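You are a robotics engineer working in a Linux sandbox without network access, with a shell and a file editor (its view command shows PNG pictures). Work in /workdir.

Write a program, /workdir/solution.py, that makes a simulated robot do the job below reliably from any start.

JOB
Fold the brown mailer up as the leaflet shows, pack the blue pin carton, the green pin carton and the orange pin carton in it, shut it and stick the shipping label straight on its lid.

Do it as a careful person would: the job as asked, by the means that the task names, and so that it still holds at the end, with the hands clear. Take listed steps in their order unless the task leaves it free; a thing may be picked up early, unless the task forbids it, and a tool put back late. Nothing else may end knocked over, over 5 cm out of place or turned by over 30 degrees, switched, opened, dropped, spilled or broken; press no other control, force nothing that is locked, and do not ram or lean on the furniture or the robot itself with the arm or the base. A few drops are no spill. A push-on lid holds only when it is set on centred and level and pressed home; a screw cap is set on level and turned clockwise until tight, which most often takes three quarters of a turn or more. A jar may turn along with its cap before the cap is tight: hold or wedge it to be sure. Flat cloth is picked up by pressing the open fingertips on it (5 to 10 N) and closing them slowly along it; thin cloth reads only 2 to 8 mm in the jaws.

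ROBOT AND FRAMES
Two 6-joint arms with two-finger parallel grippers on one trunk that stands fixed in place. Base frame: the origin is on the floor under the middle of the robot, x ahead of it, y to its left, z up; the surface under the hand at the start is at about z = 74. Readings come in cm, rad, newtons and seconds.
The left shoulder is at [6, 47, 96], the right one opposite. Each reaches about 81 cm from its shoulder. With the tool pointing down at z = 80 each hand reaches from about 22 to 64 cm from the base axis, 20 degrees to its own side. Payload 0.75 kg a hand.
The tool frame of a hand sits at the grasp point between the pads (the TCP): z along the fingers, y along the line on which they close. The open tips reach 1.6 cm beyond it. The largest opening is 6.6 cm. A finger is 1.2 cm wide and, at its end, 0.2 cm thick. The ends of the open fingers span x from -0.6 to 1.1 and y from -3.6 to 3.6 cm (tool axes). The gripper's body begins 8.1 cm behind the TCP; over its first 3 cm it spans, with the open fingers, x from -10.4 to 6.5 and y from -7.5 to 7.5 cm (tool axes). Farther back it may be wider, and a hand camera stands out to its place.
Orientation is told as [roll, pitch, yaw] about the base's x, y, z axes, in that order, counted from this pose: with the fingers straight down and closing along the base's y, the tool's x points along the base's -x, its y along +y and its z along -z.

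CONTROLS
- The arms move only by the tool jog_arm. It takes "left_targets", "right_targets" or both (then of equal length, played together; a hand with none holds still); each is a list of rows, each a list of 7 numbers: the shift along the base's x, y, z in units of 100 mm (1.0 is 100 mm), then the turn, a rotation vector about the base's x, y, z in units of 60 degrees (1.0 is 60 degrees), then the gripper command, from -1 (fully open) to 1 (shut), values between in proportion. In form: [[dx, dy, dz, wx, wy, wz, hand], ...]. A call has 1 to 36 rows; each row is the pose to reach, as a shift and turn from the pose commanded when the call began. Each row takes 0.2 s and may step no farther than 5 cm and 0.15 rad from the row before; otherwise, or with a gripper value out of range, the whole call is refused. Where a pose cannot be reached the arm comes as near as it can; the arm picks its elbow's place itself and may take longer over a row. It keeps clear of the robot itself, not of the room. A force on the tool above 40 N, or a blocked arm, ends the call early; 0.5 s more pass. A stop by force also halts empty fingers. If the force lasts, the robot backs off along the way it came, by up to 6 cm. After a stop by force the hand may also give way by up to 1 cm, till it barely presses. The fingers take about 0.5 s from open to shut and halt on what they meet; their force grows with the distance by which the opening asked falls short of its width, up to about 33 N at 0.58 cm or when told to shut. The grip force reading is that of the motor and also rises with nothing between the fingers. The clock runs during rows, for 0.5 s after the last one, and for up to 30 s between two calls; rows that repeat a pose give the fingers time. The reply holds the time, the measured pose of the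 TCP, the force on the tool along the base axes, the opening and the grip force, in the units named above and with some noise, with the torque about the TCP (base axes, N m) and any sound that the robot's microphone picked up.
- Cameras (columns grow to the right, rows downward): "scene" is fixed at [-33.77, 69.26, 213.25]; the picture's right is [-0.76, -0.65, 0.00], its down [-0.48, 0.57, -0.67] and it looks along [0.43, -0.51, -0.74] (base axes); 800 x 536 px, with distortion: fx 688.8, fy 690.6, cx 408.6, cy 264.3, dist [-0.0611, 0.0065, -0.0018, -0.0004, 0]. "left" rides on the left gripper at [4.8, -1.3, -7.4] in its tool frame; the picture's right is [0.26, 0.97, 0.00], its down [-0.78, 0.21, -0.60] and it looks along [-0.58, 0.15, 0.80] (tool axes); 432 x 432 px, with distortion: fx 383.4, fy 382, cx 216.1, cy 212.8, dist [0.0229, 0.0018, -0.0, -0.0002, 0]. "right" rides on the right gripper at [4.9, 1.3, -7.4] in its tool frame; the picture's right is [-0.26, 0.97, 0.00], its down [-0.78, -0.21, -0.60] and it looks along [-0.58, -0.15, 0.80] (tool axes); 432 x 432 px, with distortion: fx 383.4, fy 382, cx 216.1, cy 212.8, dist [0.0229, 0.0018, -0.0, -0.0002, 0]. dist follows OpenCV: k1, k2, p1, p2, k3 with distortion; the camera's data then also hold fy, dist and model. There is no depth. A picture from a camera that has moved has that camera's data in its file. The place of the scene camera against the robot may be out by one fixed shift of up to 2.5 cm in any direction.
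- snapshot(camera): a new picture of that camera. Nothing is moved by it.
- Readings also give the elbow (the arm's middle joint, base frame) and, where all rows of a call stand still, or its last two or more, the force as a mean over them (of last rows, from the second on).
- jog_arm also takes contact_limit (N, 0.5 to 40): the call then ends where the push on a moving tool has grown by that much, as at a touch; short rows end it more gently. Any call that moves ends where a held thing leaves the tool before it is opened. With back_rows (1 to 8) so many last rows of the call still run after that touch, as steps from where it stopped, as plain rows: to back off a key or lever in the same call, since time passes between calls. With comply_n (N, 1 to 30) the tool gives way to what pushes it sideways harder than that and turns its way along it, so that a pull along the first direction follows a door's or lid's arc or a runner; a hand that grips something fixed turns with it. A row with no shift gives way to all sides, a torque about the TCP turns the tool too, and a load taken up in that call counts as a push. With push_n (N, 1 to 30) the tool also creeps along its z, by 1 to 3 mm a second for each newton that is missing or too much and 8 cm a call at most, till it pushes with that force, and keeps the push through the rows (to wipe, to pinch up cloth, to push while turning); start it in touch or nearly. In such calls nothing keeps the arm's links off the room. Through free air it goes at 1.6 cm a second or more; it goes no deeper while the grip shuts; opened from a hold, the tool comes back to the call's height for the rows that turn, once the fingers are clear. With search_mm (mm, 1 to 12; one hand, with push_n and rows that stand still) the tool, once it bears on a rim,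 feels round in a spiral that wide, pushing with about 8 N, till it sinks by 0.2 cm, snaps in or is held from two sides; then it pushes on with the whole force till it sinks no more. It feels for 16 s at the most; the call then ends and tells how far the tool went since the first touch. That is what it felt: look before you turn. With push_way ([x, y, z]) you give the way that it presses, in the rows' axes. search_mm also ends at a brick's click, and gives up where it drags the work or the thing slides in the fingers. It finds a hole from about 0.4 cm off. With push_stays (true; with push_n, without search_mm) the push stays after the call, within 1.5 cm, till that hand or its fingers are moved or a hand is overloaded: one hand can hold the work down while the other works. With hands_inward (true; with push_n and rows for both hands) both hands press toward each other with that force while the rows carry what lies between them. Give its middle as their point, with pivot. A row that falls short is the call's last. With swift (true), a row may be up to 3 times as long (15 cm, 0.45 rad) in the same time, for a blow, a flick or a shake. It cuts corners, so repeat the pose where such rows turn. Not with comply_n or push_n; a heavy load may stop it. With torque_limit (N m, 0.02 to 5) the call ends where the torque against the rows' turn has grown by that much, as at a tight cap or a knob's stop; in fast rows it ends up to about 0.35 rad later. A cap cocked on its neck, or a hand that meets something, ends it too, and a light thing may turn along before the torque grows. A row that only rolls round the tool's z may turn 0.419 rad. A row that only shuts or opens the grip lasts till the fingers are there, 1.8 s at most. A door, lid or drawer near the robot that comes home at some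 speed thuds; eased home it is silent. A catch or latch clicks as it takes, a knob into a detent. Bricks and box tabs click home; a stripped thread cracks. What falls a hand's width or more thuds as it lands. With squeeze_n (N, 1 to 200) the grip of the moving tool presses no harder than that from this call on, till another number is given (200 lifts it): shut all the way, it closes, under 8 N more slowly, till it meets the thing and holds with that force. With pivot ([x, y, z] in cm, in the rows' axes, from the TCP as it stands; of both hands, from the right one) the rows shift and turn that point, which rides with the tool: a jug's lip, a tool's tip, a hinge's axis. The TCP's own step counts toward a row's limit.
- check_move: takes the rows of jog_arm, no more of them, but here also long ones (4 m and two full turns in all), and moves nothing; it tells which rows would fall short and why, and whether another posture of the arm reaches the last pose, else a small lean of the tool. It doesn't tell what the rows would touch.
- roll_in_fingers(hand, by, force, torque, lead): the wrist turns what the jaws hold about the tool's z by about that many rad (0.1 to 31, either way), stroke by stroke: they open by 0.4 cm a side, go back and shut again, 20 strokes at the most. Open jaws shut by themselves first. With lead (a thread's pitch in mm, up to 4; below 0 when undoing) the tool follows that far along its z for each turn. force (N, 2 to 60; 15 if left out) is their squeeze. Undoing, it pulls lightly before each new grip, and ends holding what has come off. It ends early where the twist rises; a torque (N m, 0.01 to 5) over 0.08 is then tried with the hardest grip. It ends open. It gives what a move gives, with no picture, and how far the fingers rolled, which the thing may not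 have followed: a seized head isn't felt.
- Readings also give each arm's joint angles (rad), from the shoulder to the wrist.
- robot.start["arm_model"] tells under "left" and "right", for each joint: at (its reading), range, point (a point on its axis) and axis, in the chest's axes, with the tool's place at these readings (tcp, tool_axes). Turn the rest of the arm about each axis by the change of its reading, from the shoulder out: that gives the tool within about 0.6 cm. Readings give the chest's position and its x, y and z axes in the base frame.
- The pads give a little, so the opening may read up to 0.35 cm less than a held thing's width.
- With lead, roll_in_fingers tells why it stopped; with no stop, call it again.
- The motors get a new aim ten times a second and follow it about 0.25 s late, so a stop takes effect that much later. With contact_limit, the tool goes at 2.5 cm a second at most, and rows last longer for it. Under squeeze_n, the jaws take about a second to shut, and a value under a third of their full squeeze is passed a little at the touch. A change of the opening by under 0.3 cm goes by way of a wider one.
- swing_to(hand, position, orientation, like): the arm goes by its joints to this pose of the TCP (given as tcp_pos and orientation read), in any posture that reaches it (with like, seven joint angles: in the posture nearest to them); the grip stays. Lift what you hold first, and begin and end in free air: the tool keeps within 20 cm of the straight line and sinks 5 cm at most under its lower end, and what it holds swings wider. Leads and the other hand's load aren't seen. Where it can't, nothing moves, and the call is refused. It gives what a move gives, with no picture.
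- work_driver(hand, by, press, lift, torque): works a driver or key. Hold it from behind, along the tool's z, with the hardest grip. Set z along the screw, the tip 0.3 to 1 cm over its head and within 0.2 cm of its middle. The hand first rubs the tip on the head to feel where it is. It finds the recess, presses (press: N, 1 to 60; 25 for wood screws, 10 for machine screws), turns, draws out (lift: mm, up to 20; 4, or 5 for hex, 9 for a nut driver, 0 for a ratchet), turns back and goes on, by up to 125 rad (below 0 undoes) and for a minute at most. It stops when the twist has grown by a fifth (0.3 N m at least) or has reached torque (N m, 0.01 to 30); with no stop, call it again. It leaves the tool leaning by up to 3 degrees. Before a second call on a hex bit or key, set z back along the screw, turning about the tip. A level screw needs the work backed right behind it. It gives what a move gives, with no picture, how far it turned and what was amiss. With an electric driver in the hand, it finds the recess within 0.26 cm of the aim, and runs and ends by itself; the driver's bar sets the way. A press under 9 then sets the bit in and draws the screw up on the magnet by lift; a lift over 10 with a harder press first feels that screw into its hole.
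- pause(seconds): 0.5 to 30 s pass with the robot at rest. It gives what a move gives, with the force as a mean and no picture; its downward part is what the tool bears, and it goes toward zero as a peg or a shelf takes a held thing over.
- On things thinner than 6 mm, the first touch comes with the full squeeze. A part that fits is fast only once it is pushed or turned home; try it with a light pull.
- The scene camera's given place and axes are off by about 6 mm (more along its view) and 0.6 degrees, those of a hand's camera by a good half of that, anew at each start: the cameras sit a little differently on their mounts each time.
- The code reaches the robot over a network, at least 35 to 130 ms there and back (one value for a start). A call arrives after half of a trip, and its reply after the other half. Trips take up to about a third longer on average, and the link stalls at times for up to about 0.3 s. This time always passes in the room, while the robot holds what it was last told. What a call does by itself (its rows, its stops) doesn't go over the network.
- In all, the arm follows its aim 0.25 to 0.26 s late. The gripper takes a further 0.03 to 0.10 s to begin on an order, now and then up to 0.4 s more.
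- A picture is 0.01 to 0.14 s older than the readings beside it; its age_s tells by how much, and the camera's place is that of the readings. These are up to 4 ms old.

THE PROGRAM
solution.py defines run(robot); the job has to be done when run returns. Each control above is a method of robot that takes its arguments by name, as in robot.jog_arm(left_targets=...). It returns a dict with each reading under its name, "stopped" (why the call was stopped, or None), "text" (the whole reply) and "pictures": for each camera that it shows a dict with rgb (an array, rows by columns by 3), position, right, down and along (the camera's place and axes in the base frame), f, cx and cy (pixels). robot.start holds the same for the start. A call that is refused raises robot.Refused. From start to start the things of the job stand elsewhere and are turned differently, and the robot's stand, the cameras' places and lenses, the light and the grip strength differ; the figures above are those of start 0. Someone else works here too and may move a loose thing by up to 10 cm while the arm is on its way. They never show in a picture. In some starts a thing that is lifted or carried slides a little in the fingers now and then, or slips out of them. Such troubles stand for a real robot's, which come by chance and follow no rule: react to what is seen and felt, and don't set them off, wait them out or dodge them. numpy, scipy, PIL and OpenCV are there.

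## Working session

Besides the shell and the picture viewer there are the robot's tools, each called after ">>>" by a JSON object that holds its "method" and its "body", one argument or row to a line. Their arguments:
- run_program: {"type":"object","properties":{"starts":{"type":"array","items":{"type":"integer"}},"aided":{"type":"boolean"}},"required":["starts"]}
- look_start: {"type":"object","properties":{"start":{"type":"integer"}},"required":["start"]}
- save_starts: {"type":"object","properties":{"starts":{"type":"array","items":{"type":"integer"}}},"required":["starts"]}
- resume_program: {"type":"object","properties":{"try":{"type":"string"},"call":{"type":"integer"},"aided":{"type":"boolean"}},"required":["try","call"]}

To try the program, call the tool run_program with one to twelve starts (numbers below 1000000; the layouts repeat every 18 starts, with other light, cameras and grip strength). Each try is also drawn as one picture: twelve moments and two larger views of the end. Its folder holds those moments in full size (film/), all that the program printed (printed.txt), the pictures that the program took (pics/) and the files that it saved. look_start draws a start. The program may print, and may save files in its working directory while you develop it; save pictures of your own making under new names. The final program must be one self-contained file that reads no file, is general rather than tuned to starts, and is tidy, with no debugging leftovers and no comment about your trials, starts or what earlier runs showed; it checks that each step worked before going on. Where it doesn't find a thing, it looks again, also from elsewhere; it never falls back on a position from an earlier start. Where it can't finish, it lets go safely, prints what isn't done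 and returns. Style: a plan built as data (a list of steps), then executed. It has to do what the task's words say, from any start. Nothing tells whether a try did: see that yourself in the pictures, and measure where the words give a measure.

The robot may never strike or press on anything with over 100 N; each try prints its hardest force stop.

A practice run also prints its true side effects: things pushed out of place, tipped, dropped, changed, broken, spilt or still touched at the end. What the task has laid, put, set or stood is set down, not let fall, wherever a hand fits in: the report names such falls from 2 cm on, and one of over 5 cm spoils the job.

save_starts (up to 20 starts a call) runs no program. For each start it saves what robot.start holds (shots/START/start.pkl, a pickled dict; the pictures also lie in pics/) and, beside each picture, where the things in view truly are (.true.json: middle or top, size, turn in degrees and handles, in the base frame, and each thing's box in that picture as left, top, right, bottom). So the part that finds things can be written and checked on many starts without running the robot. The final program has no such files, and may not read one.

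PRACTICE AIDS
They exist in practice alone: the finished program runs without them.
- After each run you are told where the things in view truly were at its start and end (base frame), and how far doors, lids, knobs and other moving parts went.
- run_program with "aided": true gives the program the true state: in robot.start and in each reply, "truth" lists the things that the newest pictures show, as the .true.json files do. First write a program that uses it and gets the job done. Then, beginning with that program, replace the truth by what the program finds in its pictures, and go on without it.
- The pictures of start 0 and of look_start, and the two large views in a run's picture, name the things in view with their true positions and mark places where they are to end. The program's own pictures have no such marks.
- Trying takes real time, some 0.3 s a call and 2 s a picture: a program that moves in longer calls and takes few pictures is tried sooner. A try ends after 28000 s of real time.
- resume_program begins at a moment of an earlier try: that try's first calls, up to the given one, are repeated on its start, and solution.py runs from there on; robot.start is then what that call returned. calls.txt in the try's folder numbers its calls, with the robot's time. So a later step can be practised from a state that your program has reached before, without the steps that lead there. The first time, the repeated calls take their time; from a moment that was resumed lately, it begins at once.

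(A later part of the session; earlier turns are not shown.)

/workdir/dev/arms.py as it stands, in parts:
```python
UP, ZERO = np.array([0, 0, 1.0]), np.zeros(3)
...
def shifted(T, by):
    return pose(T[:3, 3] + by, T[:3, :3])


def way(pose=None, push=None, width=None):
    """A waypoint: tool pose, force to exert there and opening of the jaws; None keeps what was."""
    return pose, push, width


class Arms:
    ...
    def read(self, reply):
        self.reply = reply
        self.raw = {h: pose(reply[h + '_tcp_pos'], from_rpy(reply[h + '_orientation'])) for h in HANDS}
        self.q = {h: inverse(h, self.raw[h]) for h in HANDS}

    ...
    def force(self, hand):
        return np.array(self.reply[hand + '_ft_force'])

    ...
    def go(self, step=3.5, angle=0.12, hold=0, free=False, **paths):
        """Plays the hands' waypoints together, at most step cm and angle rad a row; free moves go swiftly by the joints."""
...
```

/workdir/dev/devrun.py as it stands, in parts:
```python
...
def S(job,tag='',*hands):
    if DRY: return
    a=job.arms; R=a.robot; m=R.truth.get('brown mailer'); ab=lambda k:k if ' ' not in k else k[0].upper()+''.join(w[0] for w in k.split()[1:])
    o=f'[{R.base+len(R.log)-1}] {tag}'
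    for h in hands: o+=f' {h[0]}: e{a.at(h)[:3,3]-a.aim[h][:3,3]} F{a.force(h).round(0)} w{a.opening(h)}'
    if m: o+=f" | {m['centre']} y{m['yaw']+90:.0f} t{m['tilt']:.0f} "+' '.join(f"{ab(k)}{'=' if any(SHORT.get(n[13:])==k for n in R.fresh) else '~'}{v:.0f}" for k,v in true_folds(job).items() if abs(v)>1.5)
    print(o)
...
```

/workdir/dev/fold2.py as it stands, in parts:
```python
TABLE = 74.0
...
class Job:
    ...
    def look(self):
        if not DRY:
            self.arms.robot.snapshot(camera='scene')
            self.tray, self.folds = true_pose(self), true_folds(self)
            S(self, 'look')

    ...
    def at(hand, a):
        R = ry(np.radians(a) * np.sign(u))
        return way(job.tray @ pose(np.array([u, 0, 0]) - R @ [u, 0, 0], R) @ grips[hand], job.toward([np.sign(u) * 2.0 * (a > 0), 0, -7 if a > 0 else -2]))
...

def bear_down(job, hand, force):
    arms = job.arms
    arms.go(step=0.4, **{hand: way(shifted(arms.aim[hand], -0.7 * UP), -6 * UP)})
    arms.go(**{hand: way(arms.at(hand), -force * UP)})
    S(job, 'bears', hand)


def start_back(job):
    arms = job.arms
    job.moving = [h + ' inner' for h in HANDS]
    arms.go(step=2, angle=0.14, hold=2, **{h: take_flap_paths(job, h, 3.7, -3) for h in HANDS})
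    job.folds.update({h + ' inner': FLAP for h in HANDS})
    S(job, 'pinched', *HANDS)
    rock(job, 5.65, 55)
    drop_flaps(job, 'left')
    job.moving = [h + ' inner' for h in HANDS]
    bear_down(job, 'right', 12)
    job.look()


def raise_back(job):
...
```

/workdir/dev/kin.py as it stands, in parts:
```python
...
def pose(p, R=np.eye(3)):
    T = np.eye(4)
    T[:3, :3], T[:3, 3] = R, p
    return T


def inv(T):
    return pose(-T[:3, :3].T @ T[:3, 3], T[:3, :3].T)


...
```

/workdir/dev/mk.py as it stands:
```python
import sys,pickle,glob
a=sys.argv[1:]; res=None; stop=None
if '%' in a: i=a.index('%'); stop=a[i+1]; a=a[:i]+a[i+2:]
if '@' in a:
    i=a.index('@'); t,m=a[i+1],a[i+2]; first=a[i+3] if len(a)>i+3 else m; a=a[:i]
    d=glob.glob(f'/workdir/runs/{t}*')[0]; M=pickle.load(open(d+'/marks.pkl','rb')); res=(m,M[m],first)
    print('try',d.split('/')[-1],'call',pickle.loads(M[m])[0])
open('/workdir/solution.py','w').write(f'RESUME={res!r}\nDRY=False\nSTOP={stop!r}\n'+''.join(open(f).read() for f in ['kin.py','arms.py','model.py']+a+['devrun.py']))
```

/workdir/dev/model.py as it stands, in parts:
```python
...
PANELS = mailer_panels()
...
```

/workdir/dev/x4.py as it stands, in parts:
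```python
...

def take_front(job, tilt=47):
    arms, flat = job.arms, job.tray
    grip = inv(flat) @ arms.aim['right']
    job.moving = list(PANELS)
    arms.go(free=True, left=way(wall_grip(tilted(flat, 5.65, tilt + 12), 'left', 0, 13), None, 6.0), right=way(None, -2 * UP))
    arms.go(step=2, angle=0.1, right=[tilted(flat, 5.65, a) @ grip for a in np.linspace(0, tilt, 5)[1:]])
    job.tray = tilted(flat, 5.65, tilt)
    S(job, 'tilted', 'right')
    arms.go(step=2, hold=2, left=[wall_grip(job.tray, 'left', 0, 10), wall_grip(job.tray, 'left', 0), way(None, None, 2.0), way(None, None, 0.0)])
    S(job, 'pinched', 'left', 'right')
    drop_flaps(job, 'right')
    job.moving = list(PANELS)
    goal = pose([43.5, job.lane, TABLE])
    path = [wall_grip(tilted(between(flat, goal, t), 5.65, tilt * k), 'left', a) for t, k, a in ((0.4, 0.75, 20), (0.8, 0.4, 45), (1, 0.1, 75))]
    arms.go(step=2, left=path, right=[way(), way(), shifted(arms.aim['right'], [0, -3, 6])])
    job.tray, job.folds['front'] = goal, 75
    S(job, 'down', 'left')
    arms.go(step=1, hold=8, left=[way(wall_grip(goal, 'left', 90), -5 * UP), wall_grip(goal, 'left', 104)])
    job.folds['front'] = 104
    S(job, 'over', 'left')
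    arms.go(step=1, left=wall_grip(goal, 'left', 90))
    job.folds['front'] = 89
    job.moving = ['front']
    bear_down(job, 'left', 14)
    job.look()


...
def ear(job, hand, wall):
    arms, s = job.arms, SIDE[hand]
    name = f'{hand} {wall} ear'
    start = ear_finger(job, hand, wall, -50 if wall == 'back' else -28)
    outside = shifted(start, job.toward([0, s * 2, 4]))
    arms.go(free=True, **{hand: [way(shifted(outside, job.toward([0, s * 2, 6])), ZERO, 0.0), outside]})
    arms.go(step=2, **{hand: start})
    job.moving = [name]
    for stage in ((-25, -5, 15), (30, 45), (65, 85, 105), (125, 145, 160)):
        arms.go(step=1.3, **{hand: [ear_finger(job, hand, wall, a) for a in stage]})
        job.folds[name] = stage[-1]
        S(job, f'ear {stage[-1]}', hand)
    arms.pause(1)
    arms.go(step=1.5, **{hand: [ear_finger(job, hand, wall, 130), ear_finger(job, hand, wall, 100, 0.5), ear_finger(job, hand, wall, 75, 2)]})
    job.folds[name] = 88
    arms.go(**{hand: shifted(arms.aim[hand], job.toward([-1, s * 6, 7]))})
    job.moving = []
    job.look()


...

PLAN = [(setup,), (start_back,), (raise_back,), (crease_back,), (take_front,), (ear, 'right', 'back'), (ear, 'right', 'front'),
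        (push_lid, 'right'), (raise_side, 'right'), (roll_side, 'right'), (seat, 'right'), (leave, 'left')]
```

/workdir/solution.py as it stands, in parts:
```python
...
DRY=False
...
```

```bash
cd /workdir; cat $(ls -d runs/* | tail -1)/out.txt | cut -c1-230
```

```text
== raise_back call 38 t 69.5
[41] raised l: e[ 0.16 -0.16  0.09] F[ 4. -2. -1.] w0.0 r: e[-0.03 -0.07 -0.09] F[ 1. -0. 11.] w0.23 | [31.0, 1.8, 74.2] y0 t0 back=110 lid=8 tuck=2 Li~30 Ri=60
== crease_back call 41 t 77.6
[42] low l: e[0.23 0.01 0.35] F[-1.  4.  2.] w0.0 r: e[-0.03 -0.07 -0.09] F[ 0. -0. 11.] w0.23 | [31.0, 1.8, 74.2] y0 t0 back=120 tuck~2 Li~30 Ri=60
[43] press 140 l: e[-0.24  0.04 -0.13] F[5. 0. 8.] w0.0 r: e[-0.03 -0.06 -0.1 ] F[ 0. -2. 11.] w0.23 | [30.7, 1.8, 74.1] y1 t0 back=139 tuck~2 Li~30 Lbe=-4 Ri=60 Rbe=-4
[44] look | [30.7, 1.8, 74.1] y1 t0 back=139 tuck~2 Li~30 Lbe=-5 Ri=60 Rbe=-5
[45] press 155 l: e[0.88 0.11 0.74] F[ 8.  2. 18.] w0.0 r: e[-0.03 -0.06 -0.1 ] F[-1.  0. 10.] w0.23 | [30.7, 1.8, 74.1] y1 t0 back=143 tuck~2 Li~30 Lbe=-12 Ri=60 Rbe=-12
[46] look | [30.7, 1.8, 74.1] y1 t0 back=144 tuck~2 Li~30 Lbe=-13 Ri=60 Rbe=-13
[47] press 161 l: e[0.95 0.11 1.02] F[ 6.  5. 22.] w0.0 r: e[-0.02 -0.06 -0.1 ] F[ 0. -0. 10.] w0.23 | [30.7, 1.8, 74.1] y1 t0 back=147 tuck~2 Li~30 Lbe=-21 Ri=60 Rbe=-21
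[48] look | [30.7, 1.8, 74.1] y1 t0 back=147 tuck~2 Li~30 Lbe=-21 Ri=60 Rbe=-21
[49] press 167 l: e[1.03 0.09 1.33] F[ 2.  7. 28.] w0.0 r: e[-0.02 -0.06 -0.1 ] F[1. 0. 9.] w0.23 | [30.7, 1.8, 74.1] y1 t0 back=149 tuck~2 Li~30 Lbe=-28 Ri=60 Rbe=-28
[50] look | [30.7, 1.8, 74.1] y1 t0 back=149 tuck~2 Li~30 Lbe=-29 Ri=60 Rbe=-29
[53] look | [30.4, 1.8, 74.2] y2 t0 back=90 Li=29 Lbe=-29 Ri=59 Rbe=-29
== take_front call 53 t 95.5
[55] tilted r: e[0.24 0.33 0.77] F[-3. -2. 12.] w0.23 | [33.2, 2.2, 78.8] y1 t44 back=87 Li~29 Lbe~-29 Ro=-5 Ri=66 Rbe=-13
[56] pinched l: e[ 0.07 -0.04  0.11] F[0. 0. 2.] w0.21 r: e[0.27 0.36 0.79] F[ 0. -1. 10.] w0.23 | [32.9, 2.2, 78.5] y2 t44 back~87 Li~29 Lbe~-29 Ro=-5 Ri=65 Rbe=-12
[58] down l: e[ 0.04 -0.19  0.32] F[-3.  2.  2.] w0.29 | [44.3, 3.5, 74.5] y0 t4 front=69 back=77 Li=29 Lbe=-17 Ri=35 Rbe~-12
[59] over l: e[ 0.5  -0.27  0.77] F[-1.  2. 10.] w0.23 | [44.2, 3.6, 74.1] y-1 t0 front=99 back=77 Li=29 Lbe=-17 Ri=35 Rbe~-12
[62] bears l: e[-0.02 -0.01  0.  ] F[ 3. -4.  9.] w0.21 | [44.2, 3.6, 74.1] y-1 t0 front=87 back=77 Li=29 Lbe=-17 Ri=35 Rbe~-12
[63] look | [44.2, 3.6, 74.1] y-1 t0 front=87 back=77 Li=29 Lbe=-17 Ri=35 Rbe~-12
== ear_right_back call 63 t 115.8
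[66] ear 15 r: e[ 0.01 -0.05 -0.53] F[ 6.  2. -3.] w0.0 | [43.9, 3.6, 74.1] y-2 t0 front=88 back~50 Li~29 Lbe~-17 Ri=35 Rbe=21
[67] ear 45 r: e[ 0.26 -0.19 -0.48] F[ 5.  1. -2.] w0.0 | [43.9, 3.6, 74.1] y-2 t0 front=88 back=78 Li~29 Lbe~-17 Ri=35 Rbe=44
[68] ear 105 r: e[ 0.25 -0.23 -0.02] F[1. 0. 1.] w0.0 | [43.9, 3.6, 74.1] y-2 t0 front=88 back=79 Li~29 Lbe~-17 Ri=35 Rbe=97
[69] ear 160 r: e[-0.18  0.12 -0.08] F[-3. -3.  2.] w0.0 | [44.0, 3.7, 74.1] y-1 t0 front=88 back=78 Li~29 Lbe~-17 Ri~35 Rbe=144
[73] look | [44.0, 3.7, 74.1] y-1 t0 front=88 back=78 Li~29 Lbe~-17 Ri=35 Rbe=78
== ear_right_front call 73 t 134.0
[76] ear 15 r: e[ 0.01 -0.09 -0.08] F[-3. -2.  1.] w0.0 | [44.1, 3.7, 74.1] y-1 t0 front=87 back=78 Li~29 Lbe~-17 Ri=35 Rbe=78
[77] ear 45 r: e[-0.19 -0.24 -0.28] F[-4. -4.  2.] w0.0 | [44.3, 3.8, 74.1] y0 t0 front=87 back=78 Li~29 Lbe~-17 Ri=35 Rfe=17 Rbe=78
[78] ear 105 r: e[-0.39  0.21 -0.32] F[-5. -6.  3.] w0.0 | [45.7, 5.0, 74.1] y9 t0 front=86 back=78 Li~29 Lbe~-17 Ri=35 Rfe=20 Rbe=78
[79] ear 160 r: e[-0.09  0.01 -0.15] F[-4. -3.  1.] w0.0 | [46.0, 5.4, 74.1] y10 t0 front=87 back=78 Li~29 Lbe=-17 Ri~35 Rfe=22 Rbe=78
[83] look | [46.0, 5.4, 74.1] y10 t0 front=86 back=78 Li~29 Lbe=-17 Ri=34 Rfe=16 Rbe~78
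== push_lid_right call 83 t 148.0
Traceback (most recent call last):
  File "solution.py", line 1085, in run
    p[0](job,*p[1:])
    ~~~~^^^^^^^^^^^^
  File "solution.py", line 960, in push_lid
    arms.go(free=True, **{hand: behind_back(job, hand, 62, v=24)})
    ~~~~~~~^^^^^^^^^^^^^^^^^^^^^^^^^^^^^^^^^^^^^^^^^^^^^^^^^^^^^^^
  File "solution.py", line 197, in go
    track = {h: self.track(h, now[h][0], goal[h][0], free) for h in HANDS}
                ~~~~~~~~~~^^^^^^^^^^^^^^^^^^^^^^^^^^^^^^^^
  File "solution.py", line 214, in track
    qa, qb = joints(hand, A), joints(hand, B)
                              ~~~~~~^^^^^^^^^
  File "solution.py", line 126, in joints
    raise Trouble(f'the {hand} hand cannot reach {T[:3, 3].round(1)}')
<run_path>.Trouble: the right hand cannot reach [ 65.5 -16.9  92.4]
```

```bash
cd /workdir; ls runs/033*/film runs/033*/pics | head -40; sed -n '70,86p' runs/033*/calls.txt | cut -c1-200
```

```text
runs/033_start7/film:
00_54s.png
01_66s.png
02_78s.png
03_82s.png
04_85s.png
05_95s.png
06_102s.png
07_116s.png
08_123s.png
09_129s.png
10_141s.png
11_148s.png

runs/033_start7/pics:
053_scene.json
053_scene.png
060_scene.json
060_scene.png
062_scene.json
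062_scene.png
064_scene.json
064_scene.png
066_scene.json
066_scene.png
070_scene.json
070_scene.png
083_scene.json
083_scene.png
095_scene.json
095_scene.png
106_scene.json
106_scene.png
70 129.3 s pause
71 132.8 s jog_arm
72 134.0 s jog_arm
73 134.3 s snapshot
74 135.8 s jog_arm
75 137.0 s jog_arm
76 138.6 s jog_arm
77 139.7 s jog_arm
78 141.5 s jog_arm
79 143.1 s jog_arm
80 144.8 s pause
81 146.7 s jog_arm
82 148.0 s jog_arm
83 148.1 s snapshot
```

View /workdir/runs/033_start7/film.png

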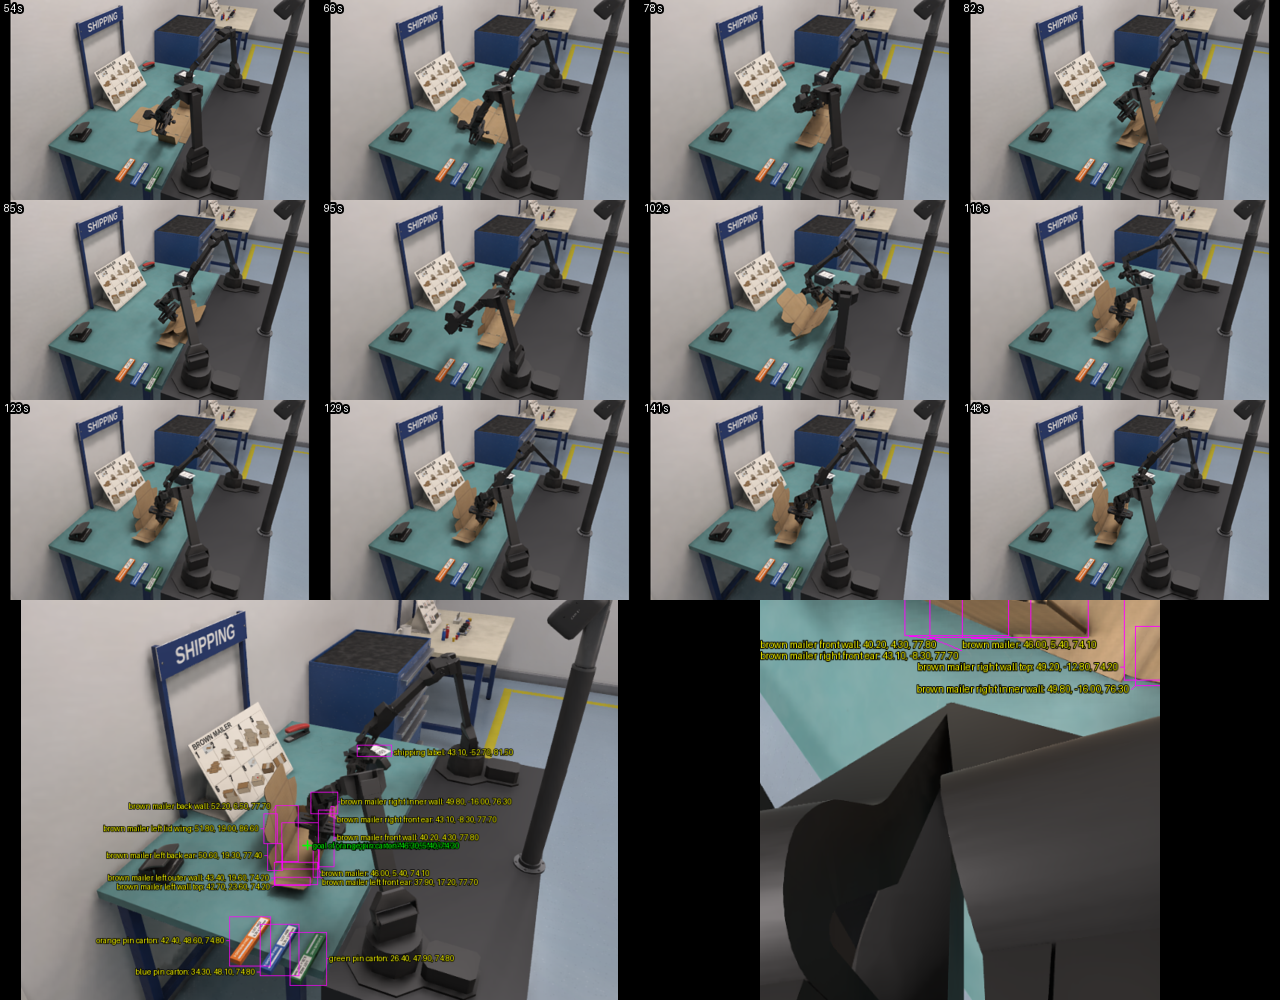

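```bash
cd /workdir/dev; python3 - <<'E'
s=open('x4.py').read()
s=s.replace("def take_front(job","""def bear_down(job, hand, force):
    arms = job.arms
    arms.go(step=0.4, **{hand: way(shifted(arms.aim[hand], -0.5 * UP), -8 * UP)})
    arms.go(**{hand: way(arms.at(hand), -force * UP)})
    if not DRY and abs(force - arms.force(hand)[2]) > 4:
        arms.go(**{hand: way(None, -(2 * force - arms.force(hand)[2]) * UP)})
    S(job, 'bears', hand)


def shift_tray(job, hand, x, y):
    arms = job.arms
    grip, job.tray = inv(job.tray) @ arms.at(hand), pose([x, y, TABLE])
    job.moving = list(PANELS)
    arms.go(step=1.5, **{hand: [way(arms.at(hand), -3 * UP), job.tray @ grip]})
    bear_down(job, hand, 25)
    job.moving = []
    job.look()


def take_front(job""")
s=s.replace("(125, 145, 160)):","(125, 145, 170)):")
s=s.replace("(take_front,), (ear,","(take_front,), (shift_tray, 'left', 42, 3), (ear,")
open('x4.py','w').write(s)
E
python3 mk.py fold2.py x1.py x4.py @ 033 ear_right_back shift_tray_left_42_3
```

```text
try 033_start7 call 63
```

>>> {"method": "resume_program", "body": {
  "try": "033_start7",
  "call": 63,
  "aided": true
}}

```text
start 7: the program ran to its end; ended at 195 s after 49 calls; force stops 0; side effects: none; picture: runs/034_start7/film.png
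truly, at the start (base frame, cm): brown mailer middle [34.5, -1.0, 74.1], turned -88.0 degrees; blue pin carton middle [51.0, 28.6, 74.8], turned -180.0 degrees; brown mailer inside top [34.9, -1.0, 74.3], turned -88.0 degrees; green pin carton middle [52.8, 21.8, 74.8], turned -9.0 degrees; orange pin carton middle [55.2, 35.8, 74.8], turned -17.0 degrees; shipping label middle [43.1, -52.7, 81.5], turned -108.0 degrees; brown mailer right outer wall middle [35.1, -15.5, 74.1], turned to -0.0 degrees (shut 90.0, open 0.0); brown mailer left inner wall middle [33.7, 21.4, 74.1], turned to 0.0 degrees (shut 90.0, open 0.0); brown mailer right front ear middle [25.8, -14.4, 74.1], turned to -0.0 degrees (shut 90.0, open 0.0); brown mailer left wall top middle [33.8, 17.5, 74.1], turned to 0.0 degrees (shut 90.0, open 0.0); brown mailer right wall top middle [35.2, -19.5, 74.1], turned to 0.0 degrees (shut 90.0, open 0.0); brown mailer front wall middle [25.2, -1.4, 74.1], turned to -0.0 degrees (shut 90.0, open 0.0); brown mailer right back ear middle [44.2, -13.7, 74.1], turned to 0.0 degrees (shut 90.0, open 0.0); brown mailer left outer wall middle [34.0, 13.5, 74.1], turned to -0.0 degrees (shut 90.0, open 0.0); brown mailer back wall middle [43.8, -0.7, 74.1], turned to -0.0 degrees (shut 90.0, open 0.0); brown mailer left back ear middle [43.2, 12.3, 74.1], turned to 0.0 degrees (shut 90.0, open 0.0)
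truly, at the end (base frame, cm): brown mailer middle [43.5, 3.5, 74.2], turned -90.0 degrees; blue pin carton middle [34.3, 48.1, 74.8], turned -90.0 degrees; brown mailer inside top [43.9, 3.5, 74.3], turned -90.0 degrees; green pin carton middle [26.4, 47.9, 74.8], turned 90.0 degrees; orange pin carton middle [42.4, 48.6, 74.8], turned -91.0 degrees; shipping label middle [43.1, -52.7, 81.5], turned -108.0 degrees; brown mailer left front ear middle [35.6, 16.4, 76.9], turned to 0.1 degrees (shut 90.0, open 0.0); brown mailer front wall middle [35.6, 3.4, 77.0], turned to 51.8 degrees (shut 90.0, open 0.0); brown mailer right inner wall middle [43.6, -11.4, 82.3], turned to 69.7 degrees (shut 90.0, open 0.0); brown mailer right wall top middle [43.6, -13.2, 79.1], turned to 15.9 degrees (shut 90.0, open 0.0); brown mailer left outer wall middle [43.4, 18.0, 74.2], turned to -0.1 degrees (shut 90.0, open 0.0); brown mailer left wall top middle [43.4, 21.9, 74.2], turned to 0.5 degrees (shut 90.0, open 0.0); brown mailer right front ear middle [37.7, -7.2, 78.5], turned to 88.0 degrees (shut 90.0, open 0.0); brown mailer left lid wing middle [53.7, 15.9, 86.0], turned to 0.1 degrees (shut 90.0, open 0.0); brown mailer right outer wall middle [43.6, -10.2, 76.5], turned to 39.2 degrees (shut 90.0, open 0.0); brown mailer left back ear middle [50.9, 16.4, 77.2], turned to -14.8 degrees (shut 90.0, open 0.0)
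truly, parts that move: brown mailer right outer wall turns from 90 (shut) to 0 (open) degrees: -0 at the start, -5 to 91.2 on the way, 39.2 at the end; brown mailer left inner wall turns from 90 (shut) to 0 (open) degrees: 0 at the start, 0 to 30.1 on the way, 29.2 at the end; brown mailer right front ear turns from 90 (shut) to 0 (open) degrees: -0 at the start, -0 to 159.7 on the way, 88 at the end; brown mailer left wall top turns from 90 (shut) to 0 (open) degrees: 0 at the start, 0 to 0.7 on the way, 0.5 at the end; brown mailer right wall top turns from 90 (shut) to 0 (open) degrees: 0 at the start, -3.1 to 32.6 on the way, 15.9 at the end; brown mailer front wall turns from 90 (shut) to 0 (open) degrees: -0 at the start, -0 to 98.8 on the way, 51.8 at the end; brown mailer right back ear turns from 90 (shut) to 0 (open) degrees: 0 at the start, -58.6 to 92 on the way, 64.8 at the end; brown mailer left outer wall turns from 90 (shut) to 0 (open) degrees: -0 at the start, -0.1 to 0.8 on the way, -0.1 at the end
```

```bash
cd /workdir; cat $(ls -d runs/* | tail -1)/out.txt | cut -c1-230
```

```text
== shift_tray_left_42_3 call 63 t 115.9
[66] bears l: e[-0.02 -0.03  0.  ] F[ 2. -6. 24.] w0.23 | [42.3, 3.1, 74.2] y1 t0 front=85 back=77 Li=29 Lbe=-17 Ri=35 Rbe~-12
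[67] look | [42.3, 3.1, 74.2] y1 t0 front=85 back=77 Li=29 Lbe=-17 Ri=35 Rbe~-12
== ear_right_back call 67 t 119.7
[70] ear 15 r: e[ 0.18 -0.16 -0.32] F[ 6.  2. -4.] w0.0 | [42.3, 3.1, 74.2] y1 t0 front=84 back=82 Li~29 Lbe~-17 Ri=35 Rbe=23
[71] ear 45 r: e[ 0.27 -0.03 -0.2 ] F[ 5.  1. -2.] w0.0 | [42.3, 3.1, 74.2] y1 t0 front=84 back=83 Li~29 Lbe~-17 Ri=35 Rbe=48
[72] ear 105 r: e[ 0.01  0.14 -0.1 ] F[ 0. -1.  1.] w0.0 | [42.3, 3.1, 74.2] y1 t0 front=84 back=83 Li~29 Lbe~-17 Ri=35 Rbe=37
[73] ear 170 r: e[-0.08  0.04 -0.08] F[-4. -2.  1.] w0.0 | [42.3, 3.1, 74.2] y1 t0 front=84 back=83 Li~29 Lbe~-17 Ri~35 Rbe=37
[77] look | [42.3, 3.1, 74.2] y1 t0 front=83 back=83 Li~29 Lbe~-17 Ri=35 Rbe=37
== ear_right_front call 77 t 138.0
[80] ear 15 r: e[ 0.   -0.01 -0.19] F[-3. -2.  2.] w0.0 | [42.3, 3.1, 74.2] y1 t0 front=83 back=83 Li~29 Lbe~-17 Ri=35 Rfe=5 Rbe=37
[81] ear 45 r: e[-0.19 -0.04 -0.24] F[-4. -3.  2.] w0.0 | [42.3, 3.1, 74.2] y1 t0 front=83 back=83 Li~29 Lbe~-17 Ri=35 Rfe=31 Rbe=37
[82] ear 105 r: e[ 0.13 -0.07 -0.31] F[-3. -3.  1.] w0.0 | [42.3, 3.1, 74.2] y1 t0 front=83 back=83 Li~29 Lbe~-17 Ri=35 Rfe=101 Rbe=37
[83] ear 170 r: e[ 1.29 -0.88  0.05] F[ 4. -2.  1.] w0.0 | [42.3, 3.1, 74.2] y1 t0 front=82 back=83 Li~29 Lbe~-17 Ri=35 Rfe=160 Rbe=37
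[87] look | [42.3, 3.1, 74.2] y1 t0 front=82 back=83 Li~29 Lbe=-17 Ri=35 Rfe=88 Rbe~37
== push_lid_right call 87 t 151.9
[90] look | [42.3, 3.1, 74.2] y1 t0 front=82 back=91 Li=29 Lbe=-17 Ri~35 Rfe~88 Rbe~37
== raise_side_right call 90 t 160.6
[92] pinched r: e[-0.02  0.26 -0.2 ] F[-1. -1.  1.] w0.21 | [42.3, 3.1, 74.2] y1 t0 front=82 back=90 Li~29 Lbe~-17 Ro=3 Rt=6 Ri=54 Rfe=88 Rbe=37
[93] raised r: e[-0.28 -0.03 -0.7 ] F[-5. -5. -4.] w0.21 | [42.4, 3.1, 74.4] y1 t3 front=84 back~90 Li~29 Lbe~-17 Ro=76 Rt=-3 Ri=6 Rfe=88 Rbe=81
[95] look | [42.4, 3.1, 74.2] y1 t0 front=82 back=70 Li~29 Lbe~-17 Ro=29 Ri=28 Rfe=88 Rbe~81
== roll_side_right call 95 t 171.4
[97] near r: e[-0.03 -0.22 -0.38] F[-0. -2. -3.] w6.57 l: e[-0.25  0.1  -0.1 ] F[ 0. -1. 20.] w0.29 | [42.5, 3.3, 74.2] y2 t0 front=82 back~70 Li~29 Lbe~-16 Ro=83 Ri=28 Rfe=88 Rbe=86
[98] bend 65 r: e[ 0.41 -0.36 -0.04] F[-3. -5.  3.] w5.73 l: e[-0.25  0.11 -0.1 ] F[-0. -1. 22.] w0.29 | [42.5, 3.3, 74.2] y2 t0 front=82 back~70 Li~29 Lbe~-16 Ro=91 Rt=10 Ri=52 Rfe=97 Rbe=92
[99] bend 95 r: e[0.16 0.14 0.04] F[-2. -4.  2.] w5.35 l: e[-0.25  0.11 -0.1 ] F[-0. -0. 21.] w0.29 | [42.5, 3.3, 74.2] y2 t0 front=82 back=64 Li~29 Lbe~-16 Ro=90 Rt=13 Ri=83 Rfe=90 Rbe=90
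[100] bend 130 r: e[-0.04  0.24 -0.  ] F[-2. -6.  4.] w3.76 l: e[-0.24  0.11 -0.11] F[-0.  1. 21.] w0.29 | [42.5, 3.3, 74.2] y2 t0 front=82 back=64 Li~29 Lbe~-16 Ro=90 Rt=8 Ri=122 Rfe=90 Rbe=90
[101] bend 160 r: e[-0.48  0.58  0.06] F[-5. -5.  6.] w2.39 l: e[-0.2   0.13 -0.11] F[ 1. -0. 20.] w0.29 | [42.6, 3.4, 74.1] y2 t0 front=82 back=64 Li~29 Lbe~-16 Ro=90 Rt=22 Ri=127 Rfe=90 Rbe=90
== seat_right call 101 t 181.1
[102] squeezed 1.6 r: e[-0.66  0.68  0.17] F[-7. -6.  8.] w2.16 | [42.7, 3.5, 74.1] y3 t0 front=82 back=64 Li~29 Lbe~-16 Ro=90 Rt=31 Ri=123 Rfe=90 Rbe=90
[103] squeezed 1.1 r: e[-0.65  0.92  0.17] F[-3.  3.  4.] w2.18 | [42.7, 3.5, 74.1] y3 t0 front=82 back=64 Li~29 Lbe~-16 Ro=90 Rt=31 Ri=122 Rfe=90 Rbe=90
[104] squeezed 0.0 r: e[-0.64  0.96  0.17] F[-1.  6.  4.] w2.18 | [42.7, 3.5, 74.1] y3 t0 front=82 back=64 Li~29 Lbe~-16 Ro=90 Rt=32 Ri=122 Rfe=90 Rbe=90
[105] squeezed 1.6 r: e[-0.62  0.67  0.17] F[-7. -5.  5.] w2.16 | [42.7, 3.5, 74.1] y3 t0 front=82 back=64 Li~29 Lbe~-16 Ro=90 Rt=32 Ri=122 Rfe=90 Rbe=90
[106] squeezed 0.0 r: e[-0.62  0.97  0.17] F[-1.  4.  2.] w2.16 | [42.7, 3.5, 74.1] y3 t0 front=82 back=64 Li~29 Lbe~-16 Ro=90 Rt=33 Ri=121 Rfe=90 Rbe=90
[107] loose r: e[-0.45  0.86  0.17] F[ 1.  5. -0.] w3.51 | [42.7, 3.5, 74.1] y3 t0 front=82 back=64 Li~29 Lbe~-16 Ro=90 Rt=26 Ri=120 Rfe=90 Rbe=89
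[110] look | [42.6, 3.4, 74.2] y2 t0 front=82 back=66 Li=29 Lbe=-12 Ro~45 Rt=16 Ri=70 Rfe=88 Rbe~65
== leave_left call 110 t 192.0
[112] look | [43.5, 3.5, 74.2] y0 t0 front=52 back~66 Li~29 Lbe=-15 Ro=39 Rt=16 Ri=70 Rfe=88 Rbe~65
== end call 112 t 194.5
```

```bash
cd /workdir/dev; ls -la; cat arms.py; cat model.py
```

```text
total 240
drwxr-xr-x 2 agent agent  4096 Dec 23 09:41 .
drwxr-xr-x 7 agent agent  4096 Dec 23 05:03 ..
-rw-r--r-- 1 agent agent  6978 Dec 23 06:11 arms.py
-rw-r--r-- 1 agent agent   826 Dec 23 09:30 b.txt
-rw-r--r-- 1 agent agent   972 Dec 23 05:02 cam0.py
-rw-r--r-- 1 agent agent   235 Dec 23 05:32 chk.py
-rw-r--r-- 1 agent agent  4248 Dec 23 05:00 core0.py
-rw-r--r-- 1 agent agent  6517 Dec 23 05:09 core1.py
-rw-r--r-- 1 agent agent  7267 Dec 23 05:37 core2.py
-rw-r--r-- 1 agent agent  3719 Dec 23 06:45 devrun.py
-rw-r--r-- 1 agent agent  4101 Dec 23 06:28 dry.py
-rw-r--r-- 1 agent agent  3402 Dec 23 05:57 dz.py
-rw-r--r-- 1 agent agent  1947 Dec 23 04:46 e1.py
-rw-r--r-- 1 agent agent   483 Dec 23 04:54 e2.py
-rw-r--r-- 1 agent agent   886 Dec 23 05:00 e3.py
-rw-r--r-- 1 agent agent  1847 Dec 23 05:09 e4.py
-rw-r--r-- 1 agent agent  1979 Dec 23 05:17 e5.py
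-rw-r--r-- 1 agent agent  1131 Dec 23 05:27 e6.py
-rw-r--r-- 1 agent agent   673 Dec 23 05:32 e7.py
-rw-r--r-- 1 agent agent  1212 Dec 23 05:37 e8.py
-rw-r--r-- 1 agent agent 14169 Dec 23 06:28 fold1.py
-rw-r--r-- 1 agent agent 16865 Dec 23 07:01 fold2.py
-rw-r--r-- 1 agent agent  1151 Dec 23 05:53 grid.py
-rw-r--r-- 1 agent agent  2352 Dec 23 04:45 kin.py
-rw-r--r-- 1 agent agent  1434 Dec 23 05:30 kp.py
-rw-r--r-- 1 agent agent  1771 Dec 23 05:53 lay.py
-rw-r--r-- 1 agent agent   546 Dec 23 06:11 mk.py
-rw-r--r-- 1 agent agent  2071 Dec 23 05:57 model.py
-rw-r--r-- 1 agent agent   486 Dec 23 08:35 o1.py
-rw-r--r-- 1 agent agent   628 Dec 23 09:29 o2.py
-rw-r--r-- 1 agent agent  2533 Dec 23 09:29 o3.py
-rw-r--r-- 1 agent agent  1003 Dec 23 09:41 o4.py
-rw-r--r-- 1 agent agent  4373 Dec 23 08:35 opt.py
-rw-r--r-- 1 agent agent  3563 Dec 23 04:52 outline.py
-rw-r--r-- 1 agent agent  1793 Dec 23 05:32 p1.py
-rw-r--r-- 1 agent agent  1202 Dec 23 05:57 s1.py
-rw-r--r-- 1 agent agent  1902 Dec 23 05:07 sag.py
-rw-r--r-- 1 agent agent   906 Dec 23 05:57 t1.py
-rw-r--r-- 1 agent agent   959 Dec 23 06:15 t2.py
-rw-r--r-- 1 agent agent   616 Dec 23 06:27 tab.py
-rw-r--r-- 1 agent agent  7255 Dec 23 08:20 x1.py
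-rw-r--r-- 1 agent agent  1005 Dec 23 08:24 x2.py
-rw-r--r-- 1 agent agent  1607 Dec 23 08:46 x3.py
-rw-r--r-- 1 agent agent  9879 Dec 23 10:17 x4.py


UP, ZERO = np.array([0, 0, 1.0]), np.zeros(3)
STIFFNESS = np.array([75.0, 265, 227, 70, 108, 15])
PLAY = np.radians([0.3, 0.55, 0.4, 0.17, 0.1, 0.33])
TIP = np.array([0.5, 0, 1.6])


class Trouble(Exception):
    """A step cannot go on as planned."""


def jacobian(hand, q):
    T, J = forward(hand, q), np.zeros((6, 6))
    for j in range(6):
        U = forward(hand, q + 1e-5 * np.eye(6)[j])
        spin = U[:3, :3] @ T[:3, :3].T
        J[:, j] = np.r_[(U[:3, 3] - T[:3, 3]) / 100, spin[2, 1], spin[0, 2], spin[1, 0]] / 1e-5
    return J


def sag(hand, q, J):
    """How far each soft joint has to be aimed beyond q to bear the arm's own weight."""
    T, shoulder, elbow, wrist = forward(hand, q, True)
    centre = T[:3, 3] - T[:3, 2] * 10
    torque = np.array([np.cross(centre - o, 7 * UP) @ J[3:, j] for j, o in enumerate([shoulder, shoulder, elbow] + [wrist] * 3)])
    torque *= [1, 1, 1.4, 1.1, 0.75, 1]
    torque[1] += np.cross(elbow - shoulder, 5.5 * UP) @ J[3:, 1]
    return torque / 100 / [55, 265, 250, 65, 130, 15]


def reachable(hand, T):
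    q = inverse(hand, T)
    return q is not None and (q > Q_LOW).all() and (q < Q_HIGH).all()


def joints(hand, T):
    if not reachable(hand, T):
        raise Trouble(f'the {hand} hand cannot reach {T[:3, 3].round(1)}')
    return inverse(hand, T)


def between(A, B, t):
    return pose(A[:3, 3] + t * (B[:3, 3] - A[:3, 3]), turn(t * rotvec(B[:3, :3] @ A[:3, :3].T)) @ A[:3, :3])


def gap(A, B):
    return np.linalg.norm(A[:3, 3] - B[:3, 3]), np.linalg.norm(rotvec(B[:3, :3] @ A[:3, :3].T))


def tool(along, closing):
    z = unit(along)
    y = unit(np.asarray(closing, float) - z * np.dot(closing, z))
    return np.c_[np.cross(y, z), y, z]


def tip(point, R, spot=TIP):
    """The tool pose with orientation R that brings this spot of the fingers to the point."""
    return pose(np.asarray(point, float) - R @ spot, R)


def shifted(T, by):
    return pose(T[:3, 3] + by, T[:3, :3])


def way(pose=None, push=None, width=None):
    """A waypoint: tool pose, force to exert there and opening of the jaws; None keeps what was."""
    return pose, push, width


class Arms:
    """Drives both soft arms along waypoints, making up for sag, joint friction and the forces they are to exert."""

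    def __init__(self, robot):
        self.robot = robot
        self.offset = {h: np.zeros(6) for h in HANDS}
        self.bias = {h: np.zeros(6) for h in HANDS}
        self.read(robot.start)
        self.aim = {h: self.at(h) for h in HANDS}
        self.push = {h: ZERO for h in HANDS}
        self.width = {h: min(self.opening(h), 6.6) for h in HANDS}
        self.command = {h: pose(forward(h, q + sag(h, q, jacobian(h, q)))[:3, 3], DOWN) for h, q in self.q.items()}

    def read(self, reply):
        self.reply = reply
        self.raw = {h: pose(reply[h + '_tcp_pos'], from_rpy(reply[h + '_orientation'])) for h in HANDS}
        self.q = {h: inverse(h, self.raw[h]) for h in HANDS}

    def at(self, hand):
        return forward(hand, self.q[hand] + self.offset[hand])

    def opening(self, hand):
        return self.reply[hand + '_grip_width']

    def force(self, hand):
        return np.array(self.reply[hand + '_ft_force'])

    def pause(self, seconds):
        self.read(self.robot.pause(seconds=seconds))

    def go(self, step=3.5, angle=0.12, hold=0, free=False, **paths):
        """Plays the hands' waypoints together, at most step cm and angle rad a row; free moves go swiftly by the joints."""
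        if free:
            step, angle = 6.0, 0.24
        paths = {h: [way(w) if isinstance(w, np.ndarray) else w for w in (p if isinstance(p, list) else [p])] for h, p in paths.items()}
        now = {h: (self.aim[h], self.push[h], self.width[h]) for h in HANDS}
        rows = {h: [] for h in HANDS}
        for i in range(max(map(len, paths.values()))):
            goal = {h: tuple(a if b is None else np.asarray(b, float) for a, b in zip(now[h], (paths.get(h, [])[i:] or [way()])[0])) for h in HANDS}
            track = {h: self.track(h, now[h][0], goal[h][0], free) for h in HANDS}
            pace = [np.max([gap(track[h](t), track[h](t + 0.25)) for t in (0, 0.25, 0.5, 0.75)], 0) * 4 / [step, angle] for h in HANDS]
            count = int(max(np.max(pace), *(np.linalg.norm(goal[h][1] - now[h][1]) / 6 for h in HANDS)) - 1e-6) + 1
            for h in HANDS:
                (_, f0, w0), (_, f1, w1) = now[h], goal[h]
                rows[h] += [(track[h](t), f0 + t * (f1 - f0), w0 + t * (w1 - w0)) for t in np.arange(1, count + 1) / count]
            now = goal
        commands = {h: self.commands(h, rows[h] + rows[h][-1:] * hold, h in paths) for h in HANDS}
        for h in HANDS:
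            self.aim[h], self.push[h], self.width[h] = now[h]
        for first in range(0, len(commands['left']), 36):
            self.send({h: commands[h][first:first + 36] for h in HANDS}, free)

    @staticmethod
    def track(hand, A, B, by_joints):
        if not by_joints:
            return lambda t: between(A, B, t)
        qa, qb = joints(hand, A), joints(hand, B)

        def at(t):
            return pose(A[:3, 3] + t * (B[:3, 3] - A[:3, 3]), forward(hand, qa + t * (qb - qa))[:3, :3])
        return at

    def commands(self, hand, rows, moving):
        last_q, last_push, play, out = self.q[hand] + self.offset[hand], self.push[hand], np.zeros(6), []
        for T, push, width in rows:
            q = joints(hand, T)
            J = jacobian(hand, q)
            if moving:
                play = np.clip(play + 3 * (q - last_q) + J[:3].T @ (push - last_push) / STIFFNESS, -PLAY, PLAY)
            last_q, last_push = q, push
            lead = play + sag(hand, q, J) + self.bias[hand] + J[:3].T @ push / STIFFNESS
            out.append((forward(hand, q - self.offset[hand] + lead), float(np.clip(1 - width / 3.3, -1, 1))))
        return out

    def send(self, commands, swift):
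        targets = {}
        for h, rows in commands.items():
            start = self.command[h]
            targets[h + '_targets'] = [[*map(float, (T[:3, 3] - start[:3, 3]) / 10), *map(float, rotvec(T[:3, :3] @ start[:3, :3].T) / np.radians(60)), grip]
                                       for T, grip in rows]
        self.read(self.robot.jog_arm(**targets, swift=swift))
        self.command = {h: rows[-1][0] for h, rows in commands.items()}
        if self.reply['stopped']:
            for h in HANDS:
                self.command[h], self.aim[h], self.push[h] = self.raw[h], self.at(h), ZERO
            raise Trouble(f'the arms were stopped: {self.reply["stopped"]}')

    def settle(self, *hands, within=0.25):
        """Corrects what is left between aim and reading while the hands hang free."""
        off = [h for h in hands if gap(self.at(h), self.aim[h])[0] > within]
        for h in off:
            self.bias[h] = self.bias[h] + 0.6 * (inverse(h, self.aim[h]) - self.offset[h] - self.q[h])
        if off:
            self.go(**{h: self.aim[h] for h in off})


def mirrored(half):
    return half + [(u, -v) for u, v in half[::-1]]


def mailer_panels():
    """Name -> (parent, point on the crease, crease axis, outline) in the flat blank: u toward the lid, v to the left."""
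    panels = {
        'base': (None, (0, 0), (0, 1), mirrored([(-5.65, 10.82), (5.65, 10.82)])),
        'front': ('base', (-5.65, 0), (0, 1), mirrored([(-12.95, 10.52), (-5.65, 10.52)])),
        'back': ('base', (5.65, 0), (0, -1), mirrored([(5.65, 10.52), (12.96, 10.52)])),
        'lid': ('back', (12.96, 0), (0, -1), mirrored([(12.96, 9.65), (23.88, 9.65)])),
        'tuck': ('lid', (23.88, 0), (0, -1), mirrored([(23.88, 9.17), (28.2, 9.17), (29.3, 8.88), (30.1, 8.07), (30.4, 6.97)]))}
    ear = [(5.98, 10.49), (5.98, 15.35), (6.35, 15.73), (11.15, 15.73), (12.55, 13.4), (12.75, 10.49)]
    wing = [(13.25, 9.7), (13.5, 11.2), (14.1, 12.6), (15.0, 13.85), (16.3, 15.0), (17.8, 16.05), (20.95, 16.05), (23.1, 9.7)]
    for hand, s in SIDE.items():
        for name, parent, v0, outline in (
                ('front ear', 'front', 10.49, [(-u, v) for u, v in ear[::-1]]), ('back ear', 'back', 10.49, ear), ('wing', 'lid', 9.7, wing),
                ('outer', 'base', 10.82, [(-5.82, 10.82), (-5.82, 18.13), (5.82, 18.13), (5.82, 10.82)]),
                ('top', hand + ' outer', 18.13, [(-5.4, 18.13), (-5.4, 18.82), (5.4, 18.82), (5.4, 18.13)]),
                ('inner', hand + ' top', 18.82, [(-5.37, 18.82), (-5.12, 25.97), (5.12, 25.97), (5.37, 18.82)])):
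            panels[hand + ' ' + name] = (parent, (0, s * v0), (s, 0), [(u, s * v) for u, v in outline][::int(s)])
    return panels


PANELS = mailer_panels()
CARD = 0.3


def panel_frames(folds):
    """For each panel, the motion from the flat blank to its place when the creases stand at these angles (degrees)."""
    frames = {}
    for name, (parent, point, axis, _) in PANELS.items():
        R, p = turn(np.radians(folds.get(name, 0.0)) * np.r_[axis, 0.0]), np.r_[point, CARD / 2]
        frames[name] = frames.get(parent, np.eye(4)) @ pose(p - R @ p, R)
    return frames
```

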